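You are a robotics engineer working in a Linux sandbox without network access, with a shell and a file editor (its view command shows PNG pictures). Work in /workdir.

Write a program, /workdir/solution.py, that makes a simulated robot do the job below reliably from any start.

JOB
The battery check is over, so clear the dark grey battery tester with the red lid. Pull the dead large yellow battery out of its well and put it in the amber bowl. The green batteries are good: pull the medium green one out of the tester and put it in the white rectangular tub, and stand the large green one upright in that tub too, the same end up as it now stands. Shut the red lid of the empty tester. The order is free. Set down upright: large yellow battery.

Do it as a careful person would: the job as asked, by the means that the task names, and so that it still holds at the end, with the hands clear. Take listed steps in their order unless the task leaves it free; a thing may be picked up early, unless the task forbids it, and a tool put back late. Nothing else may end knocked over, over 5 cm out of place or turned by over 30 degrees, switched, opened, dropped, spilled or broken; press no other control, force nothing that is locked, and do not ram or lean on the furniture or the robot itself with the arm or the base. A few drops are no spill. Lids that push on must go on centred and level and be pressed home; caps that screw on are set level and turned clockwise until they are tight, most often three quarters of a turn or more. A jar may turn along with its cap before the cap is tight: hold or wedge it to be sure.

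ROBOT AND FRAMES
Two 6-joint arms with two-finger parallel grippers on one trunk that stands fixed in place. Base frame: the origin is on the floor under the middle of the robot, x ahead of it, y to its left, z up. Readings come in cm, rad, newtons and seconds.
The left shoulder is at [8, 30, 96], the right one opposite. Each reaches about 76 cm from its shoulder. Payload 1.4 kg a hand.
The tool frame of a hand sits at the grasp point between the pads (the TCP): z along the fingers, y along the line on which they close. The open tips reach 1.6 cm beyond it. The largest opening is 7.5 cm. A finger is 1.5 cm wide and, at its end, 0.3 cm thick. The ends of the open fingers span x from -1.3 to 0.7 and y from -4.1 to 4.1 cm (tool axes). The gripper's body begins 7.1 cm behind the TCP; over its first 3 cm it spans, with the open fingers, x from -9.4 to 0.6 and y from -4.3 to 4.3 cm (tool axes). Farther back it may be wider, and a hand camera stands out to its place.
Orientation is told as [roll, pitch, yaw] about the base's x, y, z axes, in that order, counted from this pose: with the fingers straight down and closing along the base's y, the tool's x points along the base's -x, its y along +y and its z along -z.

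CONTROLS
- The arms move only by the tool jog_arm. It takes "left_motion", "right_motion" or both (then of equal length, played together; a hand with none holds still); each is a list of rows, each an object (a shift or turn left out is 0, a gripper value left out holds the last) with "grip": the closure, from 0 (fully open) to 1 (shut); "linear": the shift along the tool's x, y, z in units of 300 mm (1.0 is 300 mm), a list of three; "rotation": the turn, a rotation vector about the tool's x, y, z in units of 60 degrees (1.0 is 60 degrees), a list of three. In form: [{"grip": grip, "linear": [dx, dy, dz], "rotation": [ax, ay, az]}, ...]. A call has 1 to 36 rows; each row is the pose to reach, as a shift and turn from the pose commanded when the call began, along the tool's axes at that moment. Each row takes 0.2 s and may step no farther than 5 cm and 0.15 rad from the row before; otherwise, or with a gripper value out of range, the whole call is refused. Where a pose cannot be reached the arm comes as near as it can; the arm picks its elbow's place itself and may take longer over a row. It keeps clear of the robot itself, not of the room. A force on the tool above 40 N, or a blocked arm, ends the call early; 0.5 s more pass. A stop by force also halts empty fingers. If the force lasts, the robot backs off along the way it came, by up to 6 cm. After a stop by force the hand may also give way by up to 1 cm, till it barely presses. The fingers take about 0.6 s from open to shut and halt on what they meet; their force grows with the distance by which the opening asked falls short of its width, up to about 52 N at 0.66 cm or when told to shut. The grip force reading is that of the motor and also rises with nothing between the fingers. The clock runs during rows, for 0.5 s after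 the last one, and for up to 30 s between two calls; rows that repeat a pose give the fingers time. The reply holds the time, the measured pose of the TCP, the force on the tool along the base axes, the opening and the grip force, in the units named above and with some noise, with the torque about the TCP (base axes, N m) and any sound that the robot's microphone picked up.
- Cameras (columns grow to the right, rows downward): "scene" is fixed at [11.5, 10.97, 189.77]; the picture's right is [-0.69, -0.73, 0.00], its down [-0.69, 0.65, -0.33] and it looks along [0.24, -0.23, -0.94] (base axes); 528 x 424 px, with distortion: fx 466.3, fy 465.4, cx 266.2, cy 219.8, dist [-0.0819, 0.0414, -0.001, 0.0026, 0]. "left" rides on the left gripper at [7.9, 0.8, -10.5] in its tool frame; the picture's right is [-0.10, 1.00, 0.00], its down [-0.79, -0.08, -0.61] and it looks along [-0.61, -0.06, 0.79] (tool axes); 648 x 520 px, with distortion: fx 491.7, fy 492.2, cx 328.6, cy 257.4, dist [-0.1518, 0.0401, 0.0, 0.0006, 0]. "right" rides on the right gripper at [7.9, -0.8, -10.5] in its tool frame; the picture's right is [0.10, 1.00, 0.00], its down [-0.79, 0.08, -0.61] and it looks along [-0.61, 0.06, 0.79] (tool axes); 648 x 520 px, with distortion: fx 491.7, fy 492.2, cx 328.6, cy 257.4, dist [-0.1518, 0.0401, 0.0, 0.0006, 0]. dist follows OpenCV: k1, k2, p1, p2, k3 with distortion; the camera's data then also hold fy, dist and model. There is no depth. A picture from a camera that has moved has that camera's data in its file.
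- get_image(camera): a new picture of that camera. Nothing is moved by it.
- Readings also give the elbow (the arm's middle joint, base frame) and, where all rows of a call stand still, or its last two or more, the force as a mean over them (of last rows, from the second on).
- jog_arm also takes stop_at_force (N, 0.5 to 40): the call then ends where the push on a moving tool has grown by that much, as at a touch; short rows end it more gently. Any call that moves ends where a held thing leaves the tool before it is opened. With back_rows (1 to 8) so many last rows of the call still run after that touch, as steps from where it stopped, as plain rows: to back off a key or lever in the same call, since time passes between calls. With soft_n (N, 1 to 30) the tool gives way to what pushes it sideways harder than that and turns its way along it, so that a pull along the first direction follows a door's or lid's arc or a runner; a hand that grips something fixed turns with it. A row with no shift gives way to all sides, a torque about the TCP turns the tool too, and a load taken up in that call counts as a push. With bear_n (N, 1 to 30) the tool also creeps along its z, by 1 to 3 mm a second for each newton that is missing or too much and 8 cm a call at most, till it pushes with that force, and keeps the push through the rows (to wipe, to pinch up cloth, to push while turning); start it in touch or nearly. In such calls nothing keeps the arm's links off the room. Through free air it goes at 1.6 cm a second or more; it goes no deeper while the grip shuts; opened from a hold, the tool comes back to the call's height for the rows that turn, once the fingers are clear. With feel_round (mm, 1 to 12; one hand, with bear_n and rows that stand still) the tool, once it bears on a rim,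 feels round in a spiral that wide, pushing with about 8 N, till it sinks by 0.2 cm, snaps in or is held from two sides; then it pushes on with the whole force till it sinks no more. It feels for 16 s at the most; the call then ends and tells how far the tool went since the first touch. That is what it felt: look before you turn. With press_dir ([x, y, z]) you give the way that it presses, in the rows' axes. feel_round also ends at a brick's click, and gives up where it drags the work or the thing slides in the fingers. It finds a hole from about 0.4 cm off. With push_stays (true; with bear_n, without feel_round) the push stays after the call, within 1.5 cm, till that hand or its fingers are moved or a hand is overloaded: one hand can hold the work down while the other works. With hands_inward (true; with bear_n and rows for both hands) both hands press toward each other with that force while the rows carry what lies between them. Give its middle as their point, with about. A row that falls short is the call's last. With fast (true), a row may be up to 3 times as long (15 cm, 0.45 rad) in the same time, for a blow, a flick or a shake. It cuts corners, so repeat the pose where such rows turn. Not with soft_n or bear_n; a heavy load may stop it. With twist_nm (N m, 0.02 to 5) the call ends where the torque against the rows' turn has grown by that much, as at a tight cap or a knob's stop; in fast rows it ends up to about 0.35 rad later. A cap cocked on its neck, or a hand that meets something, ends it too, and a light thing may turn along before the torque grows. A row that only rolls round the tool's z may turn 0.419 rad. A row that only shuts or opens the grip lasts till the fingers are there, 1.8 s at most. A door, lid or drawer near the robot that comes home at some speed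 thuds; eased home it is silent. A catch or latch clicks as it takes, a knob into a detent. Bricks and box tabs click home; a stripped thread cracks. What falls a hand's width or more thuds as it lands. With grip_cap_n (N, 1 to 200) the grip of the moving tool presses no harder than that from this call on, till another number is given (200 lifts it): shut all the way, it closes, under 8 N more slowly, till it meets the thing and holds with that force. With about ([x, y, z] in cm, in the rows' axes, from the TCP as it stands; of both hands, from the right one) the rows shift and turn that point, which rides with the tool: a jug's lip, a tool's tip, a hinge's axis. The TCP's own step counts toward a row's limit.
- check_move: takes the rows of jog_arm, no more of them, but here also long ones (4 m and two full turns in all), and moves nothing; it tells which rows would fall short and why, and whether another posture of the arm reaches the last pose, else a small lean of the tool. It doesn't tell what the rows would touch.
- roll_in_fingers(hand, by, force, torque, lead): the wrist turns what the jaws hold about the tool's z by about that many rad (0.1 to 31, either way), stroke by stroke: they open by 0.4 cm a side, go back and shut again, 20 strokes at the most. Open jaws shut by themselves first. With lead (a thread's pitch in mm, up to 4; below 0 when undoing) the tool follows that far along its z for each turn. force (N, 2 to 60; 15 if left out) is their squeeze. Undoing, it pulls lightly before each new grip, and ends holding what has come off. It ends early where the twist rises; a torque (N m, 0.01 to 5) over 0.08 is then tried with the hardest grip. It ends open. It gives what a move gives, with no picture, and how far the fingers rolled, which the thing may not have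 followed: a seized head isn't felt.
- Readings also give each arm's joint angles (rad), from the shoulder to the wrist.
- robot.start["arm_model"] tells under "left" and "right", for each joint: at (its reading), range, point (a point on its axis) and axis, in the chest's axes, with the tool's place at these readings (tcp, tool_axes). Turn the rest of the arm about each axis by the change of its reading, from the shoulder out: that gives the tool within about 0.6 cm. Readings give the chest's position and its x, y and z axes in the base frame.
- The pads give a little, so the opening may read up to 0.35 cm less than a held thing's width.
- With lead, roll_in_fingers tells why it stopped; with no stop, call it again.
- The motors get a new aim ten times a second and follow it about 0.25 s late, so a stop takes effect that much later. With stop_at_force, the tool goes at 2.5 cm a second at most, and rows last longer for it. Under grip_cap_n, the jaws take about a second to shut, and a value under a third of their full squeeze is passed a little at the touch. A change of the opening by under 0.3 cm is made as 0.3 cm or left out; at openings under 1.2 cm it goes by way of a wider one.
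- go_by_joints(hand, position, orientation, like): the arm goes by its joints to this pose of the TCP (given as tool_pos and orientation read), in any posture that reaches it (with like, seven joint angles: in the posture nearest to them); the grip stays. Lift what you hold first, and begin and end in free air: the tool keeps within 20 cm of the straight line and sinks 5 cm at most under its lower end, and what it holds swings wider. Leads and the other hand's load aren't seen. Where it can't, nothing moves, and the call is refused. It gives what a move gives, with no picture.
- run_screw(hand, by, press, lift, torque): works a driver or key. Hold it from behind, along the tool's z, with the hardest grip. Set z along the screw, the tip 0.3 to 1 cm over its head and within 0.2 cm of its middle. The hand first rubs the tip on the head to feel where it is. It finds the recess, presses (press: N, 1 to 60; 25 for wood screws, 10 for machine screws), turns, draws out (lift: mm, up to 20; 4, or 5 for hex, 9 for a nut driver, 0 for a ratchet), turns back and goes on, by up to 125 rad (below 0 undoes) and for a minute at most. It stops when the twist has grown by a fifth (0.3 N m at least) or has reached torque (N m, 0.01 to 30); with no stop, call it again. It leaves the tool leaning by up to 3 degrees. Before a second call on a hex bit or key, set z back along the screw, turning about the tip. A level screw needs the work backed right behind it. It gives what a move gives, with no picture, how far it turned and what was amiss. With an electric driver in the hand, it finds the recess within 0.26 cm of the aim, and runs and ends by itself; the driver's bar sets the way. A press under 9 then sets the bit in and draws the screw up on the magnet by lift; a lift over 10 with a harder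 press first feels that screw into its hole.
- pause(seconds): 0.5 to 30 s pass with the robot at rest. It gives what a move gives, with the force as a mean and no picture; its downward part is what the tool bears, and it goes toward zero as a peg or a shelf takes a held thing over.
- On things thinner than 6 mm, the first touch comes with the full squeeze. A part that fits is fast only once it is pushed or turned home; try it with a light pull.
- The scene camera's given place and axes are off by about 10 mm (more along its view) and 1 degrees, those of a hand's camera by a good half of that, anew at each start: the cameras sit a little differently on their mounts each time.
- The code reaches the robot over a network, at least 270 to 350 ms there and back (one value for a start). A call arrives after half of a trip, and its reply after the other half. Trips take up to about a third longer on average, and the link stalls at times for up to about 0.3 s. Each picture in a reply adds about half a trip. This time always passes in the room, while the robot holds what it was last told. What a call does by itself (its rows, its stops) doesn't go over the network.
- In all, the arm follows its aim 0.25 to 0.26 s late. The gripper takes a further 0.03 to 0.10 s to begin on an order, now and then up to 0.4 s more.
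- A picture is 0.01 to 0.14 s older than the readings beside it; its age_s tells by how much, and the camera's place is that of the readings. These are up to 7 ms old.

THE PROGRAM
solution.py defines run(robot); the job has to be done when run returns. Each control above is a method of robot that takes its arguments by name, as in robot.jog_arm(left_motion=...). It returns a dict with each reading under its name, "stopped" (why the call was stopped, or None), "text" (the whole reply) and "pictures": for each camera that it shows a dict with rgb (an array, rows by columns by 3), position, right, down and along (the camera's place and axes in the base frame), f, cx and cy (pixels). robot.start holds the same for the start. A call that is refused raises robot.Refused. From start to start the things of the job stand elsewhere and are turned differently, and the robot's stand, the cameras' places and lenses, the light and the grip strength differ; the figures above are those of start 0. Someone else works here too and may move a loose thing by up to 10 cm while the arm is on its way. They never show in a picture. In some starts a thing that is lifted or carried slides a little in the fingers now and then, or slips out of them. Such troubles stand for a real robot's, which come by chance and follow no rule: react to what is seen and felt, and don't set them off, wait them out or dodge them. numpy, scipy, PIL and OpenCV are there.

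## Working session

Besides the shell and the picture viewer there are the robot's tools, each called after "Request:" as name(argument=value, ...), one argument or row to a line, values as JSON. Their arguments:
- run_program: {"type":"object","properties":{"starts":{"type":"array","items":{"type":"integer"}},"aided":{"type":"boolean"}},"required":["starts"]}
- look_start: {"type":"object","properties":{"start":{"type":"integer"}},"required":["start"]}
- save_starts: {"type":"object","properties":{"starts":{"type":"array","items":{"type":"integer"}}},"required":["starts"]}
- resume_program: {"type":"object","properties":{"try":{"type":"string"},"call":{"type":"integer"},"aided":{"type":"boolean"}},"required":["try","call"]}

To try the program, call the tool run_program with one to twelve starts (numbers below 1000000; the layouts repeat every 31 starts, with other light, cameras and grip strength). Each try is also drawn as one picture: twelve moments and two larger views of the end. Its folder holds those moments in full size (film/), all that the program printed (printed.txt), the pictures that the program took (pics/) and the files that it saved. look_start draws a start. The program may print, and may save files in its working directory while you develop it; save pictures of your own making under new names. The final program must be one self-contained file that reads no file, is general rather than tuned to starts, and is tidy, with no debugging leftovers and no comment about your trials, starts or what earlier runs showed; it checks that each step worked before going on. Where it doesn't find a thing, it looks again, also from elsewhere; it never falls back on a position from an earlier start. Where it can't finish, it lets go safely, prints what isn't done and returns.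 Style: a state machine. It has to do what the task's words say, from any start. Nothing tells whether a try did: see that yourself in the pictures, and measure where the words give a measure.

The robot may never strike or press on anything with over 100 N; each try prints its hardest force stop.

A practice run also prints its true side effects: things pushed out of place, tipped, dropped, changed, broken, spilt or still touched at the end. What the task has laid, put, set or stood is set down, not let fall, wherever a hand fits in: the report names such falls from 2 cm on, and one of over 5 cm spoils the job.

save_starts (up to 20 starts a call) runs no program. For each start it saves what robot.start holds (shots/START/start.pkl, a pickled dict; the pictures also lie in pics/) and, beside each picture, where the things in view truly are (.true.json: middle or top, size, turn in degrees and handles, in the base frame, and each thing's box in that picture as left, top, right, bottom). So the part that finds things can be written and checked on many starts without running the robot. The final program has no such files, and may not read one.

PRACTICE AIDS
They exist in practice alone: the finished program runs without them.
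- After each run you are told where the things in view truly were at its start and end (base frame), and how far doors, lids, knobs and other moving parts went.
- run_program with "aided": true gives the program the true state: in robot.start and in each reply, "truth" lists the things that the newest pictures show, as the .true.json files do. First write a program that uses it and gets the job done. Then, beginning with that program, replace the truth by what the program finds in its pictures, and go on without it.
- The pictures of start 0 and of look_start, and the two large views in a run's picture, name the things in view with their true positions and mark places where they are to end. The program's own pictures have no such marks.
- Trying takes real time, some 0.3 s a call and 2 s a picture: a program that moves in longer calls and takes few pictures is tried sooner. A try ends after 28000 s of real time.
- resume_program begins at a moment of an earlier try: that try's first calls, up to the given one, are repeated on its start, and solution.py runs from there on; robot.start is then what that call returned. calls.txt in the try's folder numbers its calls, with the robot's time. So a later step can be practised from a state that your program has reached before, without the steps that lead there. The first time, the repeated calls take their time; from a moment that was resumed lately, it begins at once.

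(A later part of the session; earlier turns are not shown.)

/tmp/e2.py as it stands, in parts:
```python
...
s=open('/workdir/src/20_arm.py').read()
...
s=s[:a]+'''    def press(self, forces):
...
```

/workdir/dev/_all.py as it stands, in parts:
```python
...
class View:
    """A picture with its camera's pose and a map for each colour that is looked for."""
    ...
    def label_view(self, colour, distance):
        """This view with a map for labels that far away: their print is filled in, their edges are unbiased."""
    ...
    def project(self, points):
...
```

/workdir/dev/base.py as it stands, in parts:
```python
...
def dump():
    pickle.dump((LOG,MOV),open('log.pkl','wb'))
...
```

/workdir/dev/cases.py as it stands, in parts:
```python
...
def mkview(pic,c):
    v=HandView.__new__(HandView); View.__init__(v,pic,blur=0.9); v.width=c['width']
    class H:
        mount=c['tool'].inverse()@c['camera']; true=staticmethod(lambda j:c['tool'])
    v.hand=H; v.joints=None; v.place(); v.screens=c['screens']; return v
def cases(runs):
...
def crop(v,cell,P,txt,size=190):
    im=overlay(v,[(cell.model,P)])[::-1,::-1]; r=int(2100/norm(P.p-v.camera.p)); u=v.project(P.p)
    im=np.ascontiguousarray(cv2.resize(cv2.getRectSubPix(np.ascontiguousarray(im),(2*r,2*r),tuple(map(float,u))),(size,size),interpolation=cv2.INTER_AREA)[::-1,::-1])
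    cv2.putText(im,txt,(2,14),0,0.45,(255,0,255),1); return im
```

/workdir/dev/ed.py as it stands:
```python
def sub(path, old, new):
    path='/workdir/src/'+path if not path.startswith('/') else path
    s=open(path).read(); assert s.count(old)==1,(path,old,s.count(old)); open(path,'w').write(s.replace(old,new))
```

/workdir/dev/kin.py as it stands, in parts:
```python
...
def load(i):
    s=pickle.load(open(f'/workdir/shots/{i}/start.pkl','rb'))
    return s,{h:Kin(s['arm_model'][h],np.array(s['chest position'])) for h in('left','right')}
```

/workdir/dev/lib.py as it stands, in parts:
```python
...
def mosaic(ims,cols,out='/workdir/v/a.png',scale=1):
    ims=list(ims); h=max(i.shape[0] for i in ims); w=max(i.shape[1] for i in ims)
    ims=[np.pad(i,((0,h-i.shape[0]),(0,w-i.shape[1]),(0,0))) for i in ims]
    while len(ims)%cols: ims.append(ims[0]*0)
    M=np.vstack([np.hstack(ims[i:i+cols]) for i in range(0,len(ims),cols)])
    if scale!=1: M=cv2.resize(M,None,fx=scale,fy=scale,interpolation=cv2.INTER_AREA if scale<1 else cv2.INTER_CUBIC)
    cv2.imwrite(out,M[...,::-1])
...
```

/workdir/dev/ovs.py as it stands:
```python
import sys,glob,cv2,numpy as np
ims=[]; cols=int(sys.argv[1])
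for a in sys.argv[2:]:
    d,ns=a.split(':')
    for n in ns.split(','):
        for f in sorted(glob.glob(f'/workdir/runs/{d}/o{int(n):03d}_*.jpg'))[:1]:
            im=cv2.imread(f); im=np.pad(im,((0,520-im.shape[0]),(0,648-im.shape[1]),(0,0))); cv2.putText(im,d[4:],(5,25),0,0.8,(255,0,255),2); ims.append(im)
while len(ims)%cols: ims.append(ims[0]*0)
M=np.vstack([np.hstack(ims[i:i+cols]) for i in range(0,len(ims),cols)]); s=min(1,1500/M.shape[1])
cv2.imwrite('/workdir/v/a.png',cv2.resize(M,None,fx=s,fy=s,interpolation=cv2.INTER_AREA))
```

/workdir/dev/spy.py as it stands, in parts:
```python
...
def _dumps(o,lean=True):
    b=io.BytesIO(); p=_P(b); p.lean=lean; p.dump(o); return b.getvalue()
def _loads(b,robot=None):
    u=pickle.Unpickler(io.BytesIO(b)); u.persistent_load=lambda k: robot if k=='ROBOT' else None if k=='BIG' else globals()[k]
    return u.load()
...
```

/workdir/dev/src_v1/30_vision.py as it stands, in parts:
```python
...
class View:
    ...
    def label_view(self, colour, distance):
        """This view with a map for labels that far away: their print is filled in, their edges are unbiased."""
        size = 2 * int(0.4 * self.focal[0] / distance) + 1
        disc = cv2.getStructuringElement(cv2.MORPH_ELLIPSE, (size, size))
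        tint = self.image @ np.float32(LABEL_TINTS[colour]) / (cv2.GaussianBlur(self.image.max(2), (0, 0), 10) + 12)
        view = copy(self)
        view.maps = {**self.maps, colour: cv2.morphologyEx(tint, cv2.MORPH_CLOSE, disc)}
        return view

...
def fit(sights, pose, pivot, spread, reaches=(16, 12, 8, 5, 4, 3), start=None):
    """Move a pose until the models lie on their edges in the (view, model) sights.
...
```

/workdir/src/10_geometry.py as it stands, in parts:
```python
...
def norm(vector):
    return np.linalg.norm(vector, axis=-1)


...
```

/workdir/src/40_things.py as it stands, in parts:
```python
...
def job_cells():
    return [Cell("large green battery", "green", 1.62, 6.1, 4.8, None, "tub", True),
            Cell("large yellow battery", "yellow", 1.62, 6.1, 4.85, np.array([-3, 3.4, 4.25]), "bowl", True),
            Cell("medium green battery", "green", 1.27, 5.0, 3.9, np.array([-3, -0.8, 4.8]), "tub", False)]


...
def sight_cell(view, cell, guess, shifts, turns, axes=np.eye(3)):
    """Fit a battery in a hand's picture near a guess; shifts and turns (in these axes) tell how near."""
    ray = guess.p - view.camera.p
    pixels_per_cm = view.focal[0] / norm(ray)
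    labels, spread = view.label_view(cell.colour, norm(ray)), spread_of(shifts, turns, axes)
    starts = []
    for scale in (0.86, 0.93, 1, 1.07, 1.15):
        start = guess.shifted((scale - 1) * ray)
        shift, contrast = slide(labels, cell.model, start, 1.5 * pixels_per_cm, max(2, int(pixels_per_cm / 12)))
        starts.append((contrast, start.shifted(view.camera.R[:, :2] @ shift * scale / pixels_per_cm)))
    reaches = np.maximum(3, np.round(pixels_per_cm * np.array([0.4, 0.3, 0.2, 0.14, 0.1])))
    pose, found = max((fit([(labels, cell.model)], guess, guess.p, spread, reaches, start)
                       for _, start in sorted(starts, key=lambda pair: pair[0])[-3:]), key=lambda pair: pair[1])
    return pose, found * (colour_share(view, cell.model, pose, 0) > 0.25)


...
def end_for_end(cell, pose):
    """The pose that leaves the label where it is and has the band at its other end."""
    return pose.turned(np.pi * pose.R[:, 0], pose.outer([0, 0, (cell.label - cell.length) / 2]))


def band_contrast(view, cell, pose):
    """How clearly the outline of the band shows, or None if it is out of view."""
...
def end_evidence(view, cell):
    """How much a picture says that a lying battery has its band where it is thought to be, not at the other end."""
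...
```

Request:
resume_program(
  try="019_start13",
  call=43,
  aided=true,
)

```text
start 13: the program ran to its end; ended at 553 s after 255 calls; force stops 0; side effects: d cell1 tipped; large battery was let fall 3 cm into its place; picture: runs/030_start13/film.png
truly, at the start (base frame, cm): large battery middle [67.0, -11.6, 95.6], turned -90.0 degrees; amber bowl middle [58.9, 18.9, 93.6], turned 4.0 degrees; medium battery middle [67.0, -15.8, 96.2], turned -90.0 degrees; battery tub middle [59.3, -38.1, 93.4], turned 66.0 degrees; large battery middle [48.0, -21.0, 94.4], turned -35.0 degrees; battery tester lid middle [70.4, -15.0, 101.3], turned to 100.0 degrees (shut 0.0, open 100.0); battery tester middle [66.2, -15.0, 95.0], turned -90.0 degrees; petroleum jelly tub middle [50.4, 60.3, 96.1], turned -88.0 degrees; led candle middle [74.1, 22.4, 99.4], turned 10.0 degrees; led candle middle [75.6, -42.7, 99.3], turned 60.0 degrees; bunch of bananas middle [77.6, 41.3, 108.7], turned -90.0 degrees; banana stand middle [80.1, 40.7, 106.5], turned -90.0 degrees
truly, at the end (base frame, cm): large battery middle [59.2, 18.3, 95.0], turned 86.0 degrees; amber bowl middle [58.9, 18.9, 93.6], turned 4.0 degrees; medium battery middle [62.2, -34.9, 94.3], turned -101.0 degrees; battery tub middle [59.8, -38.5, 93.4], turned 63.0 degrees; large battery middle [54.2, -27.4, 94.7], turned -21.0 degrees; battery tester lid middle [67.3, -15.2, 99.2], turned to -0.0 degrees (shut 0.0, open 100.0); petroleum jelly tub middle [50.4, 60.3, 96.1], turned -88.0 degrees
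truly, parts that move: battery tester lid turns from 0 (shut) to 100 (open) degrees: 100 at the start, -0 to 100 on the way, -0 at the end; tap lever turns from 0 (shut) to 35 (open) degrees: 0 at the start, 0 to 0 on the way, 0 at the end; two-way radio weather key slides from 0 (shut) to 2 (open) mm: -0 at the start, -0 to -0 on the way, -0 at the end; two-way radio one key slides from 0 (shut) to 1 (open) mm: -0 at the start, -0 to -0 on the way, -0 at the end; two-way radio four key slides from 0 (shut) to 1 (open) mm: -0 at the start, -0 to -0 on the way, -0 at the end; two-way radio seven key slides from 0 (shut) to 1 (open) mm: -0 at the start, -0 to -0 on the way, -0 at the end; two-way radio two key slides from 0 (shut) to 1 (open) mm: -0 at the start, -0 to -0 on the way, -0 at the end; two-way radio five key slides from 0 (shut) to 1 (open) mm: -0 at the start, -0 to -0 on the way, -0 at the end
aim: the large green battery is not where it was
reach: the large green battery has moved
aim: the large green battery is not where it was
aim: the large green battery is not where it was
carry: the right arm stopped: stopped in row 4 (right hand): the held thing left the tool; the commanded pose is now the measured one
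lift: the right arm stopped: stopped in row 7 (right hand): the held thing left the tool; the commanded pose is now the measured one
Not done: the large green battery is not set down in the tub
```

```bash
cd /workdir; f(){ grep -v "find_\|== calib\|== survey\|== recover\|== choose\|^\[[0-9]*\] [lr] t" $1 | cut -c1-165; }; f runs/029_start10/log.txt | sed -n 1,62p
```

```text
resumed (0.0, '019_start10', 94, None) survey
[3] pic scene bowl[55.7, 39.6, 93.6] large[58.0, -1.0, 94.8] large[66.3, 24.9, 93.1]t90 lid[70.1, 15.3, 101.3]a100.0 medium[66.7, 14.3, 96.2] tub[57.5, -5.2, 93.4]
== search large yellow battery 
[4] pic scene 
     patches [array([63.29, 23.3 ])]
[6] pic left tester[65.8, 15.1, 95.0]
     fit [62.29 23.97 93.39] up=[-0.01 -0.    1.  ] f=0.25 
     fit [63.09 24.12 92.89] up=[ 0.99 -0.16  0.  ] f=0.80 
     fit [61.79 24.38 92.95] up=[-0.99  0.16 -0.01] f=0.75 
     fit [63.68 25.57 92.56] up=[-0.52  0.85  0.01] f=0.42 
     fit [63.09 23.12 94.08] up=[-0.75 -0.19  0.63] f=0.42 
     fit [62.71 24.88 93.99] up=[-0.38 -0.7   0.61] f=0.36 
     fit [61.31 23.88 95.49] up=[-0.81 -0.01  0.59] f=0.39 
== examine large yellow battery 
[8] pic left 
     fit [63.13 23.27 93.2 ] up=[ 0.99 -0.12  0.02] f=0.66 
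     fit [63.11 23.26 93.21] up=[ 0.99 -0.12  0.01] f=0.66 
     fit [62.64 23.69 92.81] up=[-0.99  0.13 -0.04] f=0.65 
     end_evidence 0.13
[10] pic left 
     fit [63.18 24.55 92.67] up=[ 0.99 -0.16  0.  ] f=0.71 
     fit [63.2  24.54 92.66] up=[ 0.99 -0.16  0.  ] f=0.70 
     fit [62.24 24.55 92.49] up=[-0.99  0.15 -0.02] f=0.67 
     end_evidence 0.13
[12] pic left 
     fit [63.2  23.54 93.12] up=[ 0.99 -0.13  0.01] f=0.70 
     fit [63.18 23.54 93.14] up=[ 0.99 -0.13  0.01] f=0.70 
     fit [62.13 23.72 93.03] up=[-0.99  0.13 -0.02] f=0.75 
     end_evidence 0.1
[14] pic left 
     fit [63.05 24.44 93.11] up=[ 0.99 -0.15  0.  ] f=0.77 
     fit [63.04 24.44 93.11] up=[ 0.99 -0.15  0.  ] f=0.77 
     fit [61.85 24.62 93.1 ] up=[-0.99  0.15 -0.01] f=0.74 
     end_evidence 0.09
     plan ('large yellow battery', ('left', np.float64(2.4)))
== aim large yellow battery left tilt 50 yaw 9 slope 5 skew 14 at [63.05 24.44 93.11] up [ 0.99 -0.15  0.  ]
[17] pic left 
     fit [62.8  23.69 93.03] up=[ 0.99 -0.13  0.01] f=0.61 
== reach large yellow battery 
[21] pic left 
     fit [62.62 23.91 92.92] up=[ 0.99 -0.13  0.02] f=0.52 
[25] pic left 
     fit [62.6  23.91 92.99] up=[ 0.99 -0.13  0.02] f=0.49 
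!! SETBACK reach the large yellow battery has moved
[29] pic scene 
== search large yellow battery 
[30] pic scene 
     patches [array([63.29, 23.3 ])]
[32] pic left 
     fit [63.8  24.18 94.12] up=[ 0.   -0.01  1.  ] f=0.20 
     fit [63.08 24.11 92.87] up=[ 0.99 -0.16 -0.  ] f=0.79 
     fit [63.32 25.81 92.77] up=[-0.51  0.86  0.02] f=0.38 
     fit [61.71 24.41 92.98] up=[-0.99  0.16 -0.  ] f=0.72 
     fit [62.51 24.27 94.59] up=[-0.72  0.13  0.69] f=0.61 
     fit [62.76 23.26 94.36] up=[-0.72 -0.22  0.66] f=0.43 
     fit [62.85 24.75 93.88] up=[-0.29 -0.72  0.63] f=0.33 
== examine large yellow battery 
[34] pic left 
     fit [63.19 23.28 93.19] up=[ 0.99 -0.12  0.01] f=0.66 
     fit [63.19 23.28 93.19] up=[ 0.99 -0.12  0.01] f=0.72 
     fit [62.79 23.73 92.73] up=[-0.99  0.13 -0.04] f=0.76 
     end_evidence 0.11
```

```bash
cd /workdir; f(){ grep -v "find_\|== calib\|== survey\|== recover\|== choose\|^\[[0-9]*\] [lr] t" $1 | cut -c1-165; }; f runs/030_start13/log.txt | sed -n 1,62p
```

```text
resumed (0.0, '019_start13', 43, None) survey
[3] pic scene bowl[58.9, 18.9, 93.6] large[54.4, -26.9, 94.7]t45 large[67.0, -11.6, 95.6] lid[70.4, -15.0, 101.3]a100.0 medium[67.0, -15.8, 96.2] tub[59.8, -38.5, 93
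== search large green battery 
[4] pic scene 
     patches [array([ 52.93, -24.73])]
[6] pic right tester[66.2, -15.0, 95.0]
     fit [ 56.3  -24.95  93.8 ] up=[-0.   -0.01  1.  ] f=0.22 
     fit [ 54.27 -25.58  92.88] up=[0.47 0.88 0.1 ] f=0.37 
     fit [ 54.21 -24.73  93.43] up=[-0.48 -0.87 -0.08] f=0.33 
     fit [ 53.94 -25.57  93.17] up=[0.41 0.9  0.16] f=0.32 
     fit [ 54.45 -25.72  94.62] up=[ 0.59 -0.4   0.7 ] f=0.87 
     fit [ 54.48 -25.72  94.61] up=[ 0.59 -0.4   0.7 ] f=0.86 
     fit [ 53.7  -25.21  93.74] up=[-0.6  0.4 -0.7] f=0.88 
== examine large green battery 
[8] pic right 
     fit [ 53.41 -25.51  93.58] up=[-0.55  0.4  -0.73] f=0.64 
     fit [ 53.7  -25.17  93.14] up=[-0.61  0.38 -0.7 ] f=0.63 
     fit [ 54.23 -25.89  94.34] up=[ 0.57 -0.39  0.72] f=0.77 
     end_evidence -0.26
[10] pic right 
     fit [ 54.31 -25.64  94.41] up=[ 0.58 -0.39  0.71] f=0.74 
     fit [ 54.31 -25.64  94.41] up=[ 0.58 -0.39  0.71] f=0.74 
     fit [ 53.69 -24.96  93.28] up=[-0.64  0.37 -0.67] f=0.78 
     end_evidence 0.09
[12] pic right 
     fit [ 54.3  -25.74  94.57] up=[ 0.56 -0.4   0.72] f=0.87 
     fit [ 54.33 -25.74  94.55] up=[ 0.56 -0.4   0.72] f=0.87 
     fit [ 53.64 -25.23  93.62] up=[-0.56  0.4  -0.72] f=0.91 
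     end_evidence 0.01
[14] pic right 
     fit [ 54.3  -25.76  94.54] up=[ 0.57 -0.4   0.72] f=0.77 
     fit [ 54.3  -25.76  94.54] up=[ 0.57 -0.4   0.72] f=0.78 
     fit [ 53.59 -25.25  93.64] up=[-0.57  0.4  -0.72] f=0.79 
     end_evidence -0.03
[16] pic right 
     fit [ 54.41 -25.72  94.53] up=[ 0.55 -0.4   0.73] f=0.86 
     fit [ 54.38 -25.68  94.59] up=[ 0.55 -0.39  0.74] f=0.89 
     fit [ 53.65 -25.16  93.69] up=[-0.56  0.39 -0.73] f=0.85 
     end_evidence 0.05
     plan ('large green battery', ('right', np.float64(0.8)))
== aim large green battery right tilt 35 yaw -10 slope 3 skew 13 at [ 54.41 -25.72  94.53] up [ 0.55 -0.4   0.73]
[19] pic right 
     fit [ 58.67 -26.28  91.83] up=[ 0.51 -0.39  0.77] f=0.83 
!! SETBACK aim the large green battery is not where it was
[22] pic scene 
== search large green battery 
[23] pic scene 
     patches [array([ 52.94, -24.72])]
[25] pic right 
     fit [ 56.15 -24.93  93.81] up=[-0.   -0.02  1.  ] f=0.24 
     fit [ 55.81 -26.36  93.82] up=[ 0.78  0.62 -0.02] f=0.32 
     fit [ 54.67 -26.21  92.06] up=[-0.65 -0.75  0.11] f=0.35 
     fit [ 53.09 -25.69  93.7 ] up=[0.36 0.91 0.21] f=0.32 
     fit [ 54.45 -25.73  94.52] up=[ 0.59 -0.4   0.7 ] f=0.87 
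     fit [ 54.47 -25.74  94.52] up=[ 0.58 -0.4   0.71] f=0.86 
     fit [ 53.7  -25.22  93.64] up=[-0.59  0.4  -0.7 ] f=0.87 
== examine large green battery 
[27] pic right 
     fit [ 53.52 -25.4   93.42] up=[-0.57  0.4  -0.72] f=0.66 
     fit [ 53.59 -25.31  93.31] up=[-0.58  0.39 -0.71] f=0.67 
     fit [ 54.25 -25.89  94.31] up=[ 0.57 -0.4   0.72] f=0.76 
     end_evidence -0.21
```

```bash
cd /workdir; python3 dev/ovs.py 3 029_start10:10,17,21,25 030_start13:12,19
```

```text
(no output)
```

View /workdir/v/a.png

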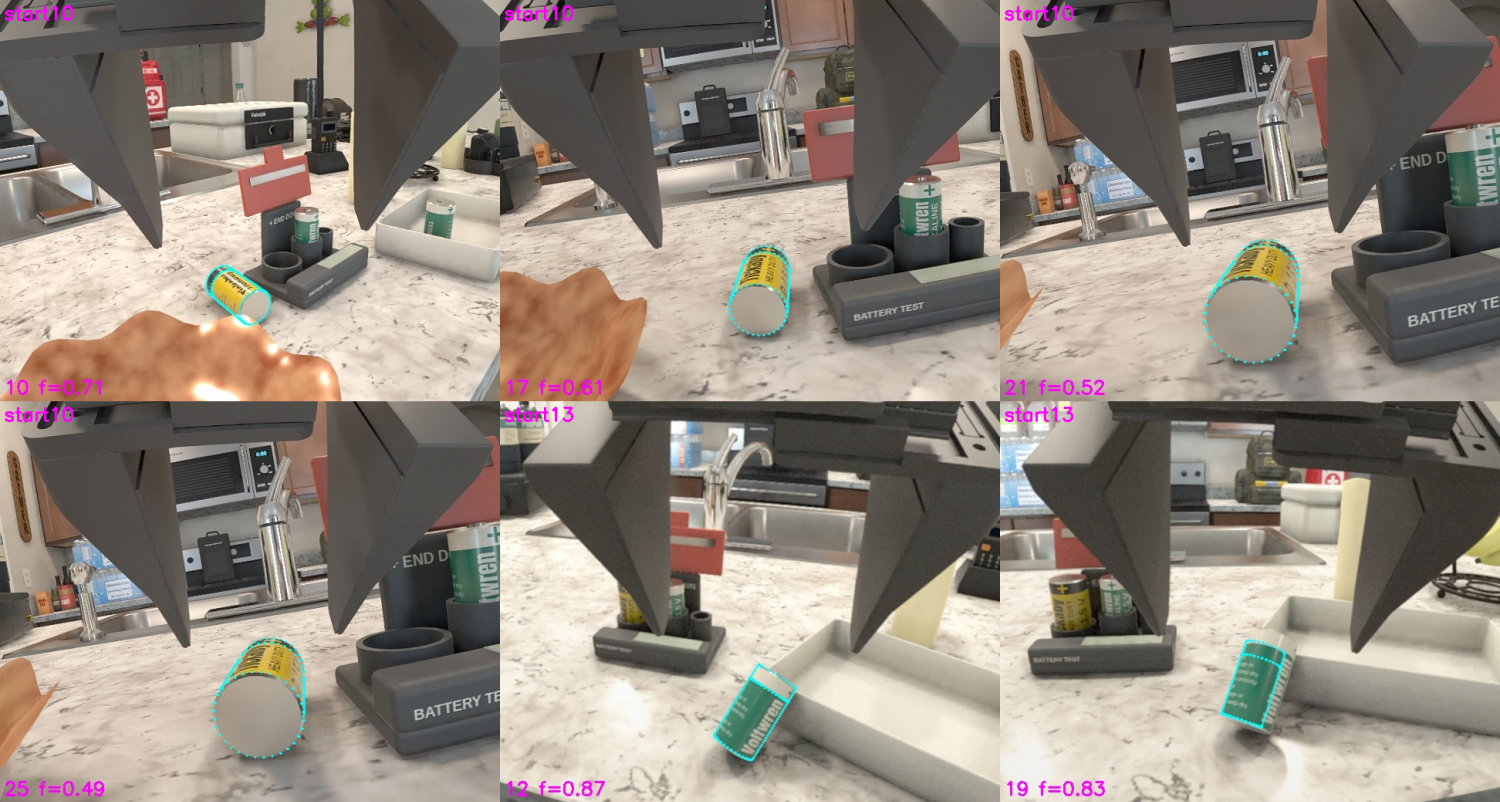

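```bash
cd /workdir; cat dev/t9.py; cat dev/cases.py; nproc
```

```text
exec(open('/workdir/dev/cases.py').read())
import sys
for d,c,v,cell,T,tilt in cases(sys.argv[1:]):
    if norm(c['tool'].p-c['pose'].p)<4: continue
    P=c['pose']; ray=T-v.camera.p; e=P.p-T
    print(d[4:],c['n'],c['side'][0],cell.name[0]+cell.colour[0],f"dist {norm(ray):.0f} range {100*(norm(P.p-v.camera.p)/norm(ray)-1):+.0f}% err {e} f={c['found']:.2f} share {colour_share(v,cell.model,P,0):.2f}")
exec(open('/workdir/dev/lib.py').read()); exec(open('/workdir/dev/spy.py').read().split('def note')[0]); _t=open('/workdir/dev/spy.py').read()
class Spy: pass
exec(_t[_t.index('import io'):_t.index('def _wrap')])
def mkview(pic,c):
    v=HandView.__new__(HandView); View.__init__(v,pic,blur=0.9); v.width=c['width']
    class H:
        mount=c['tool'].inverse()@c['camera']; true=staticmethod(lambda j:c['tool'])
    v.hand=H; v.joints=None; v.place(); v.screens=c['screens']; return v
def cases(runs):
    cells={c.name:c for c in job_cells()}
    for d in runs:
        S,L=pickle.load(open(f'/workdir/runs/{d}/log.pkl','rb')); seen=set()
        job=_loads([x for x in pickle.load(open(f'/workdir/runs/{d}/snap.pkl','rb')) if x[1]=='calibrate'][0][2])
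        off=job.tester.pose.p-[t for t in S['truth'] if t['name']=='battery tester lid'][0]['pivot']; off[2]=0
        for b in pickle.load(open(f'/workdir/runs/{d}/sights.pkl','rb')):
            c=_loads(b)
            if c['n'] in seen: continue
            seen.add(c['n']); rep=L[c['n']-1][2]
            if c['side'] not in rep.get('pictures',{}) or L[c['n']-1][0]!='get_image': continue
            T=[t for t in rep['truth'] if t['name']==c['cell'].split()[0]+' battery' and norm(t['centre']+off-c['pose'].p)<5]
            if T: yield d,c,mkview(rep['pictures'][c['side']],c),cells[c['cell']],np.array(T[0]['centre'])+off,T[0]['tilt']
def crop(v,cell,P,txt,size=190):
    im=overlay(v,[(cell.model,P)])[::-1,::-1]; r=int(2100/norm(P.p-v.camera.p)); u=v.project(P.p)
    im=np.ascontiguousarray(cv2.resize(cv2.getRectSubPix(np.ascontiguousarray(im),(2*r,2*r),tuple(map(float,u))),(size,size),interpolation=cv2.INTER_AREA)[::-1,::-1])
    cv2.putText(im,txt,(2,14),0,0.45,(255,0,255),1); return im
2
```

```bash
cd /workdir; cat > dev/t10.py <<'EOF'
exec(open('/workdir/dev/cases.py').read())
import sys
tag=sys.argv[1]; out=[]
if len(sys.argv)>2 and sys.argv[2].endswith('.py'): exec(open(sys.argv[2]).read())
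runs=['018_start0','018_start1','018_start2','018_start3','018_start4','018_start5','018_start7','019_start8','019_start14','019_start19','019_start36','029_start10','030_start13']
for d,c,v,cell,T,tilt in cases(runs):
    guess=c['args'][0]
    if c['args'][1][0]==3: continue
    P,f=sight_cell(v,cell,*c['args'])
    out.append((d,c['n'],cell.name,norm(c['tool'].p-c['pose'].p)<4,tilt,norm(P.p-v.camera.p)/norm(T-v.camera.p)-1,norm(T-v.camera.p),f,c['side']))
pickle.dump(out,open(f'/tmp/ev_{tag}.pkl','wb'))
for held in (0,1):
    o=[x for x in out if x[3]==held]; r=np.array([x[5]*x[6] for x in o]); f=np.array([x[7] for x in o])
    for k in {(x[0],x[8]) for x in o}:
        m=np.array([(x[0],x[8])==k for x in o]); r[m]-=np.median(r[m])
    print(tag,'held' if held else 'free',len(o),'median range %.3f'%np.median([x[5] for x in o]),'|err| cm p50,p90,p97',np.percentile(abs(r),[50,90,97]),'found p3,p10,p50',np.percentile(f,[3,10,50]))
    print('   worst',[(o[i][0][9:],o[i][1],round(r[i],1),round(f[i],2)) for i in np.argsort(-abs(r))[:6]].__repr__().replace('np.float64',''))
    print('   low',[(o[i][0][9:],o[i][1],round(r[i],1),round(f[i],2)) for i in np.argsort(f)[:7]].__repr__().replace('np.float64',''))
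EOF
cat > /tmp/vB.py <<'EOF'
_lv=View.label_view
def _l(self,colour,distance):
    v=_lv(self,colour,distance); t=v.maps[colour]; v.maps[colour]=0.55*np.tanh(t/0.4); return v
View.label_view=_l
EOF
(time python3 dev/t10.py A) 2>&1 | grep -v "^$\|user\|sys" & python3 dev/t10.py B /tmp/vB.py; wait
```

```text
B free 177 median range -0.013 |err| cm p50,p90,p97 [0.13 0.88 1.8 ] found p3,p10,p50 [0.54 0.63 0.76]
   worst [('5', 22, (3.3), (0.45)), ('1', 262, (-2.1), (0.7)), ('1', 197, (2.0), (0.61)), ('1', 221, (1.9), (0.61)), ('1', 257, (1.9), (0.63)), ('1', 86, (-1.9), (0.72))]
   low [('5', 22, (3.3), (0.45)), ('13', 171, (-0.2), (0.5)), ('10', 73, (-0.0), (0.52)), ('10', 25, (-0.1), (0.53)), ('10', 101, (-0.0), (0.53)), ('10', 78, (-0.1), (0.54)), ('10', 50, (-0.1), (0.54))]
B held 97 median range -0.044 |err| cm p50,p90,p97 [0.07 0.24 0.39] found p3,p10,p50 [0.6  0.63 0.78]
   worst [('3', 35, (-0.5), (0.84)), ('3', 38, (-0.4), (0.81)), ('13', 211, (-0.4), (0.72)), ('1', 116, (0.4), (0.7)), ('0', 100, (0.4), (0.67)), ('0', 97, (-0.4), (0.74))]
   low [('1', 70, (-0.1), (0.49)), ('13', 168, (0.2), (0.53)), ('36', 119, (0.1), (0.59)), ('0', 66, (0.2), (0.6)), ('5', 104, (0.3), (0.6)), ('13', 203, (0.0), (0.61)), ('13', 186, (0.0), (0.61))]
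A free 177 median range -0.002 |err| cm p50,p90,p97 [0.14 0.85 2.23] found p3,p10,p50 [0.51 0.62 0.76]
   worst [('13', 41, (3.5), (0.85)), ('5', 22, (3.0), (0.41)), ('1', 185, (2.3), (0.62)), ('1', 245, (2.3), (0.61)), ('1', 209, (2.3), (0.62)), ('1', 257, (2.2), (0.6))]
   low [('13', 49, (1.1), (0.33)), ('5', 22, (3.0), (0.41)), ('10', 78, (-0.2), (0.46)), ('10', 25, (-0.2), (0.49)), ('10', 50, (-0.2), (0.49)), ('10', 101, (-0.2), (0.5)), ('10', 21, (-0.2), (0.52))]
A held 97 median range -0.035 |err| cm p50,p90,p97 [0.06 0.23 0.36] found p3,p10,p50 [0.62 0.73 0.84]
   worst [('7', 35, (0.5), (0.77)), ('19', 225, (0.5), (0.93)), ('3', 35, (-0.4), (0.84)), ('3', 38, (-0.4), (0.89)), ('1', 116, (0.4), (0.81)), ('19', 222, (0.3), (1.0))]
   low [('0', 66, (0.1), (0.5)), ('13', 168, (0.2), (0.59)), ('7', 134, (-0.1), (0.6)), ('7', 138, (0.0), (0.62)), ('13', 203, (0.0), (0.64)), ('5', 72, (-0.1), (0.69)), ('13', 150, (0.0), (0.69))]
real	0m48.584s
```

```bash
cd /workdir; cat > dev/t11.py <<'EOF'
exec(open('/workdir/dev/cases.py').read())
import sys
if sys.argv[1].endswith('.py'): exec(open(sys.argv[1]).read())
ims=[]
for a in sys.argv[2:]:
    d,ns=a.split(':'); ns=[int(x) for x in ns.split(',')]
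    for d,c,v,cell,T,tilt in cases([d]):
        if c['n'] in ns:
            P,f=sight_cell(v,cell,*c['args']); ims.append(crop(v,cell,P,f"{d[9:]}:{c['n']} {f:.2f} {norm(P.p-v.camera.p)-norm(T-v.camera.p):+.1f}",240))
            lv=v.label_view(cell.colour,norm(T-v.camera.p)); v.picture={**v.picture,'rgb':np.uint8(np.clip(lv.maps[cell.colour]*300+40,0,255))[...,None].repeat(3,2)}
            ims.append(crop(v,cell,P,'',240))
mosaic(ims,6)
EOF
python3 dev/t11.py /tmp/vB.py 018_start1:262,197,86,70 030_start13:19,49,171,168 029_start10:25
```

```text
(no output)
```

View /workdir/v/a.png

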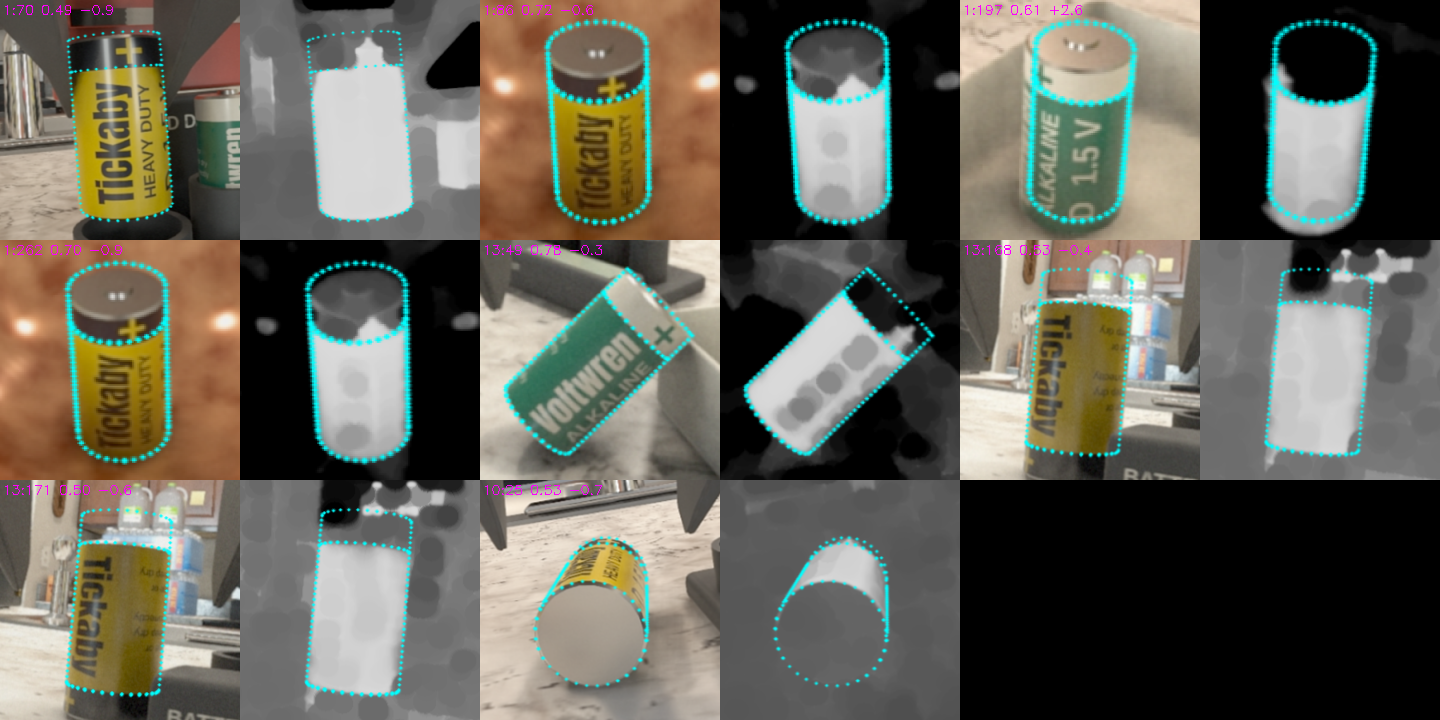

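```bash
cd /workdir; sed -n '/^\[140\]/,/^\[215\]/p' runs/030_start13/log.txt | grep -v "find_\|== calib\|== survey\|== recover\|== choose\|     fit\|route\|== close\|== reach\|== release\|== verify" | grep -v "^\[[0-9]*\] [lr] t.*gf=[0-9.]*  *$" | grep -v "pic [a-z]* *$" | cut -c1-175; python3 - <<'EOF'
import pickle
S,L=pickle.load(open('/workdir/runs/030_start13/log.pkl','rb'))
for n in range(len(L),200,-1):
    T=[t for t in L[n-1][2].get('truth') or [] if t['name']=='large battery' and t['centre'][1]>0]
    if T: print(n,T); break
EOF
```

```text
     plan ('large yellow battery', ('right', np.float64(2.5)))
== aim large yellow battery right tilt 58 yaw 13 slope 0 skew 0 at [67.16 -4.57 95.73] up [0. 0. 1.]
== lift large yellow battery 
[153] r t=363 n=7 read=[ 67.07  -5.64 100.27] F=[5.1 2.2 1.6] w=0.0 gf=41.6 stopped in row 7 (right hand): the held thing left the tool; the commanded pose is now the measured
!! SETBACK lift the right arm stopped: stopped in row 7 (right hand): the held thing left the tool; the commanded pose is now the measured one
[158] pic scene large[66.3, -6.3, 94.4]t180
== search large yellow battery 
     patches []
     plan ('large yellow battery', ('right', np.float64(2.8)))
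== aim large yellow battery right tilt 60 yaw 22 slope 0 skew 0 at [67.11 -4.87 95.23] up [0. 0. 1.]
== lift large yellow battery 
[181] pic right large[66.4, -6.2, 97.1]t180
== carry large yellow battery 
[186] pic right large[52.1, -0.6, 99.4]t178
== lower large yellow battery place [51.56  1.23 91.4 ] yaw 34 c3.0 False held [ 1.29 -0.01  0.93] [-0.85 -0.02 -0.52]
[195] pic right large[52.6, -0.4, 94.4]t180
     plan ('large yellow battery', ('left', np.float64(0.4)))
== aim large yellow battery left tilt 45 yaw -31 slope 0 skew 0 at [52.81  1.37 95.29] up [0. 0. 1.]
== lift large yellow battery 
[211] pic left large[52.4, -0.4, 96.8]t179
== carry large yellow battery 
255 [{'name': 'large battery', 'centre': [59.2, 18.3, 95.0], 'size': [3.3, 3.2, 6.1], 'yaw': 86.0, 'tilt': 180, 'foot_top_z': [92.0, 98.1]}]
```

```bash
cd /workdir; sed -n '/^\[209\]/,/^\[230\]/p' runs/030_start13/log.txt | grep -v "find_" | cut -c1-175; sed -n '/^\[186\]/,/^\[195\]/p' runs/030_start13/log.txt | grep -v "find_" | cut -c1-175;  grep -n "left the tool" runs/030_start13/log.txt | cut -c1-100; sed -n '/^\[11[0-9]\].*left the/,/^\[125\]/p' runs/030_start13/log.txt | grep "pic\|==" | cut -c1-150 | head; grep -h "side effects" runs/019_start1[03]/*.txt | head
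```

```text
[209] l t=460 n=1 read=[ 52.57  -0.49 100.1 ] F=[-3.5  3.6 -4.1] w=3.2 gf=54.8  
[210] l t=461 n=1 read=[ 52.57  -0.5  100.18] F=[ 3.7 -3.  -1.2] w=3.2 gf=55.3  
[211] pic left large[52.4, -0.4, 96.8]t179
     fit [52.26  1.98 97.94] up=[-0.03  0.03  1.  ] f=0.78 tool [1.18 0.02 1.16]
== carry large yellow battery 
[212] pic scene 
     route [array([ 52.23,   2.  , 102.38]), array([ 55.65,  11.48, 102.34]), array([ 59.08,  20.96, 102.3 ]), array([ 59.08,  20.96, 102.3 ])]
[213] l t=466 n=15 read=[ 59.48  18.4  103.93] F=[-6.9  1.3 -4.5] w=3.2 gf=55.0  
[214] l t=467 n=1 read=[ 59.5   18.38 103.44] F=[-7.8  1.6 -3.7] w=3.2 gf=55.1  
[215] l t=468 n=1 read=[ 59.46  18.43 102.52] F=[-13.9   2.6  -7.8] w=3.2 gf=55.1  
[216] pic left large[59.2, 18.3, 99.6]t177
     fit [ 59.15  20.96 100.29] up=[ 0.05 -0.02  1.  ] f=0.91 tool [1.13 0.01 1.33]
[217] pic scene 
== lower large yellow battery place [59.  21.  92.3] yaw -10 c0.0 True held [1.13 0.01 1.33] [-0.7  -0.   -0.71]
[218] l t=471 n=4 read=[59.22 18.45 98.57] F=[ 6.4 -2.6  1.9] w=3.2 gf=54.9  
[219] l t=472 n=1 read=[59.16 18.42 98.91] F=[ 9.4 -2.3  1.2] w=3.2 gf=55.5  
[220] l t=473 n=1 read=[59.17 18.48 98.96] F=[ 2.9 -1.  -2.1] w=3.2 gf=55.2  
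[221] l t=474 n=3 read=[59.25 18.49 98.51] F=[ 5.8 -0.9  0.5] w=3.2 gf=54.3  
[222] l t=476 n=3 read=[59.43 18.46 98.23] F=[ 6.1 -0.6  0.7] w=3.2 gf=54.9  
[223] l t=477 n=3 read=[59.87 18.33 98.21] F=[ 8.  -1.9  3. ] w=3.2 gf=54.9  
== release large yellow battery 
[224] l t=478 n=1 read=[59.42 18.41 98.23] F=[-2.3  0.4 -4.6] w=3.2 gf=55.1  
[225] l t=480 n=3 read=[59.62 18.43 98.66] F=[ 3.1 -1.1  0.6] w=5.0 gf=0.1  
== verify large yellow battery 
[226] l t=482 n=7 read=[ 58.22  18.64 103.53] F=[-0.4  0.9 -3.1] w=5.0 gf=0.1  
[227] l t=484 n=4 read=[ 55.19  19.21 107.92] F=[-1.   0.8 -4.3] w=7.5 gf=0.1  
[228] l t=486 n=6 read=[ 49.53  19.97 108.49] F=[-3.1  1.3 -5.7] w=7.5 gf=0.0  
[229] pic left large[59.2, 18.3, 95.0]t180
     fit [58.82 20.56 96.13] up=[-0.04 -0.    1.  ] f=0.70 
== choose large yellow battery 
== check_lid  
[230] l t=490 n=14 read=[ 26.46  41.27 109.5 ] F=[2.1 2.1 4.2] w=7.5 gf=0.0  
[186] pic right large[52.1, -0.6, 99.4]t178
     fit [ 51.49   1.1  100.92] up=[ 0.01 -0.01  1.  ] f=0.75 tool [ 1.29 -0.01  0.93]
== lower large yellow battery place [51.56  1.23 91.4 ] yaw 34 c3.0 False held [ 1.29 -0.01  0.93] [-0.85 -0.02 -0.52]
[187] r t=419 n=5 read=[52.   -0.08 97.87] F=[-0.6 -0.5  1.2] w=3.17 gf=54.6  
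[188] r t=420 n=3 read=[52.24  0.1  97.83] F=[0.5 0.3 1.9] w=3.17 gf=55.1  
[189] r t=422 n=3 read=[52.46  0.22 97.82] F=[ 0.1 -0.5  3.1] w=3.17 gf=55.1  
== release large yellow battery 
[190] r t=423 n=1 read=[52.29  0.07 97.87] F=[-6.2 -4.3 -3.5] w=3.17 gf=54.7  
[191] r t=424 n=3 read=[52.3   0.13 97.94] F=[ 1.  -0.1 -0.6] w=5.08 gf=0.0  
== verify large yellow battery 
[192] r t=426 n=7 read=[ 51.15  -0.77 103.08] F=[ 0.1 -0.2 -2.6] w=5.08 gf=0.0  
[193] r t=428 n=4 read=[ 48.7   -2.56 107.69] F=[-0.4  0.4 -2.9] w=7.47 gf=0.1  
[194] r t=432 n=14 read=[ 44.13  -5.9  107.89] F=[-1.2 -1.2 -1.8] w=7.47 gf=0.1  
[195] pic right large[52.6, -0.4, 94.4]t180
346:[132] r t=322 n=14 read=[ 62.48 -11.27 104.8 ] F=[-1.  -1.3  0.1] w=0.0 gf=42.6 stopped in row 4
347:!! SETBACK carry the right arm stopped: stopped in row 4 (right hand): the held thing left the t
398:[153] r t=363 n=7 read=[ 67.07  -5.64 100.27] F=[5.1 2.2 1.6] w=0.0 gf=41.6 stopped in row 7 (ri
399:!! SETBACK lift the right arm stopped: stopped in row 7 (right hand): the held thing left the to
```

```bash
cd /workdir; for r in 015_start6 016_start6 017_start6; do echo "-- $r"; python3 - <<EOF
import pickle
S,L=pickle.load(open('/workdir/runs/$r/log.pkl','rb'))
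for i,(n,kw,rep) in enumerate(L,1):
    if n=='get_image':
        T=[t for t in rep['truth'] if 'large batt' in t['name'] and t['centre'][0]<56 and t['centre'][1]<25]
        if i>14 or '$r'>'016': print(i,'pic',[(t['centre'],t['tilt']) for t in T],end=' | ')
    elif kw: print('\n',i,kw,rep['left_width'],rep['left_finger_force'],end=' | ')
print()
EOF
done
```

```text
-- 015_start6

 12 {'grip_cap_n': 6} 3.28 6.2 | 15 pic [([47.5, 17.4, 94.6], 85)] | 17 pic [([47.3, 17.5, 98.1], 85)] | 
 18 {'grip_cap_n': 4} 3.24 4.5 | 19 pic [([47.3, 17.5, 98.1], 85)] | 
 20 {'grip_cap_n': 3} 3.24 4.3 | 21 pic [([47.3, 17.5, 98.1], 85)] | 
 22 {'grip_cap_n': 2} 3.24 4.4 | 23 pic [([47.3, 17.5, 98.1], 85)] | 
 24 {'grip_cap_n': 1.5} 3.24 4.3 | 25 pic [([47.3, 17.5, 98.1], 85)] | 
 26 {'grip_cap_n': 1} 3.24 4.6 | 27 pic [([47.3, 17.5, 98.1], 85)] | 
-- 016_start6
1 pic [([47.9, 17.3, 93.1], 90)] | 
-- 017_start6
1 pic [([47.9, 17.3, 93.1], 90)] | 
 3 {'grip_cap_n': 2} 3.28 5.9 | 4 pic [([47.7, 17.3, 93.0], 90)] | 6 pic [([47.3, 17.5, 94.4], 89)] | 8 pic [([47.4, 17.3, 97.5], 88)] | 12 pic [([46.5, 17.5, 93.0], 89)] | 
 16 {'grip_cap_n': 1} 3.28 5.3 | 17 pic [([46.4, 17.5, 93.0], 90)] | 19 pic [([46.5, 17.6, 94.1], 68)] | 21 pic [([47.2, 19.5, 95.7], 9)] | 
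```

```bash
cd /workdir; cat > /tmp/e4.py <<'EOF'
import sys; sys.path.insert(0,'/workdir/dev')
from ed import sub
sub('30_vision.py','''        """This view with a map for labels that far away: their print is filled in, their edges are unbiased."""''','''        """This view with a map for labels that far away, in which their print is filled in."""''')
sub('30_vision.py','''colour: cv2.morphologyEx(tint, cv2.MORPH_CLOSE, disc)}''','''colour: 0.55 * np.tanh(cv2.morphologyEx(tint, cv2.MORPH_CLOSE, disc) / 0.45)}''')
sub('40_things.py','''    pose, found = max((fit([(labels, cell.model)], guess, guess.p, spread, reaches, start)
                       for _, start in sorted(starts, key=lambda pair: pair[0])[-3:]), key=lambda pair: pair[1])
''','''    fits = [fit([(labels, cell.model)], guess, guess.p, spread, reaches, start)
            for _, start in sorted(starts, key=lambda pair: pair[0])[-3:]]
    pose, found = max(fits, key=lambda pair: pair[1] - 0.02 * norm((pair[0].p - guess.p) @ axes / shifts) ** 2)
''')
EOF
python3 /tmp/e4.py; cat > dev/t12.py <<'EOF'
# build a cache of fitted views with the true end sense
exec(open('/workdir/dev/cases.py').read())
import sys
out=[]
for d,c,v,cell,T,tilt in cases(sys.argv[2:]):
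    if cell.name.startswith('medium'): continue
    held=norm(c['tool'].p-c['pose'].p)<4
    if c['found']<0.45 and c['args'][1][0]!=3: continue
    P=c['pose']
    if c['args'][1][0]==3:
        if tilt<10: continue
        S=[_loads(b) for b in pickle.load(open(f'/workdir/runs/{d}/sights.pkl','rb'))]; P=max((s for s in S if s['n']==c['n'] and s['cell']==c['cell']),key=lambda s:s['found'])['pose']
    Q=end_for_end(cell,P)
    if tilt>170: P=Q
    elif tilt>10 and tilt<80 and P.R[2,2]<0: P=Q
    elif 80<=tilt<=100 and d.startswith('029') and P.R[0,2]<0: P=Q
    out.append((d,c['n'],{**v.picture,'truth':None},dict(width=c['width'],tool=c['tool'],camera=c['camera'],screens=c['screens']),cell.name,P,tilt,held))
open(sys.argv[1],'wb').write(_dumps(out,False)); print(len(out))
EOF
python3 dev/t10.py C & python3 dev/t12.py /tmp/ends1.pkl 018_start0 018_start2 018_start3 018_start4 018_start5 018_start7 019_start8 019_start14 019_start19 019_start36 029_start10 030_start13; wait
```

```text
176
C free 177 median range -0.012 |err| cm p50,p90,p97 [0.14 0.78 1.31] found p3,p10,p50 [0.53 0.61 0.76]
   worst [('1', 262, (-2.1), (0.7)), ('1', 257, (2.0), (0.61)), ('1', 221, (2.0), (0.61)), ('1', 86, (-1.8), (0.71)), ('5', 119, (1.5), (0.76)), ('36', 133, (1.3), (0.79))]
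   low [('5', 22, (-0.5), (0.33)), ('10', 25, (-0.1), (0.52)), ('10', 50, (-0.1), (0.52)), ('10', 78, (-0.1), (0.52)), ('10', 73, (-0.0), (0.52)), ('1', 197, (1.1), (0.53)), ('10', 101, (-0.0), (0.53))]
C held 97 median range -0.043 |err| cm p50,p90,p97 [0.07 0.23 0.38] found p3,p10,p50 [0.58 0.64 0.79]
   worst [('3', 35, (-0.5), (0.85)), ('3', 38, (-0.4), (0.81)), ('1', 116, (0.4), (0.71)), ('0', 100, (0.4), (0.67)), ('0', 97, (-0.4), (0.74)), ('13', 211, (-0.4), (0.74))]
   low [('1', 70, (-0.1), (0.47)), ('13', 168, (0.2), (0.52)), ('7', 134, (-0.2), (0.54)), ('13', 203, (0.0), (0.59)), ('7', 138, (0.0), (0.59)), ('36', 119, (0.1), (0.59)), ('5', 104, (0.3), (0.6))]
```

```bash
cd /workdir; cat > dev/t13.py <<'EOF'
exec(open('/workdir/dev/cases.py').read())
import sys
cells={c.name:c for c in job_cells()}
D=_loads(open('/tmp/ends1.pkl','rb').read())
if len(sys.argv)>1: exec(open(sys.argv[1]).read())
res=[]; ims=[]
for d,n,pic,c,name,P,tilt,held in D:
    v=mkview(pic,c); cell=cells[name]; cell.pose=P
    if held: 
        cs=[band_contrast(v,cell,p) for p in (P,end_for_end(cell,P))]; e=0 if None in cs else 3*(cs[0]-cs[1])
    else: e=end_evidence(v,cell)
    res.append((d,n,cell.colour,tilt,held,e,v,cell,P))
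for col in ('green','yellow'):
    for nm,sel in (('stand',lambda r:r[3]<10 and not r[4]),('fallen',lambda r:r[3]>=10 and not r[4]),('held',lambda r:r[4])):
        e=np.array([r[5] for r in res if r[2]==col and sel(r)]); 
        if len(e): print(col,nm,len(e),'wrong',(e<0).sum(),'zero',(e==0).sum(),'pct 0,10,50,90',np.percentile(e,[0,10,50,90]))
for r in sorted([r for r in res if r[5]!=0],key=lambda r:r[5])[:18]:
    v=r[6]; P=r[8]; k=int(2300/norm(P.p-v.camera.p)); im=cv2.resize(cv2.getRectSubPix(v.picture['rgb'],(2*k,2*k),tuple(map(float,v.project(P.p)))),(230,230),interpolation=cv2.INTER_AREA)[::-1,::-1].copy()
    cv2.putText(im,f"{r[0][9:]}:{r[1]} {r[5]:.2f}",(2,14),0,0.5,(255,0,255),1); ims.append(im)
mosaic(ims,6)
EOF
python3 dev/t13.py
```

```text
green stand 38 wrong 1 zero 0 pct 0,10,50,90 [-0.01  0.16  0.33  0.52]
green fallen 27 wrong 13 zero 0 pct 0,10,50,90 [-0.1  -0.07  0.02  0.25]
green held 25 wrong 0 zero 0 pct 0,10,50,90 [0.31 0.37 0.47 0.57]
yellow stand 19 wrong 0 zero 0 pct 0,10,50,90 [0.09 0.1  0.14 0.34]
yellow fallen 39 wrong 0 zero 0 pct 0,10,50,90 [0.01 0.02 0.11 0.32]
yellow held 28 wrong 1 zero 2 pct 0,10,50,90 [-0.15  0.03  0.42  0.54]
```

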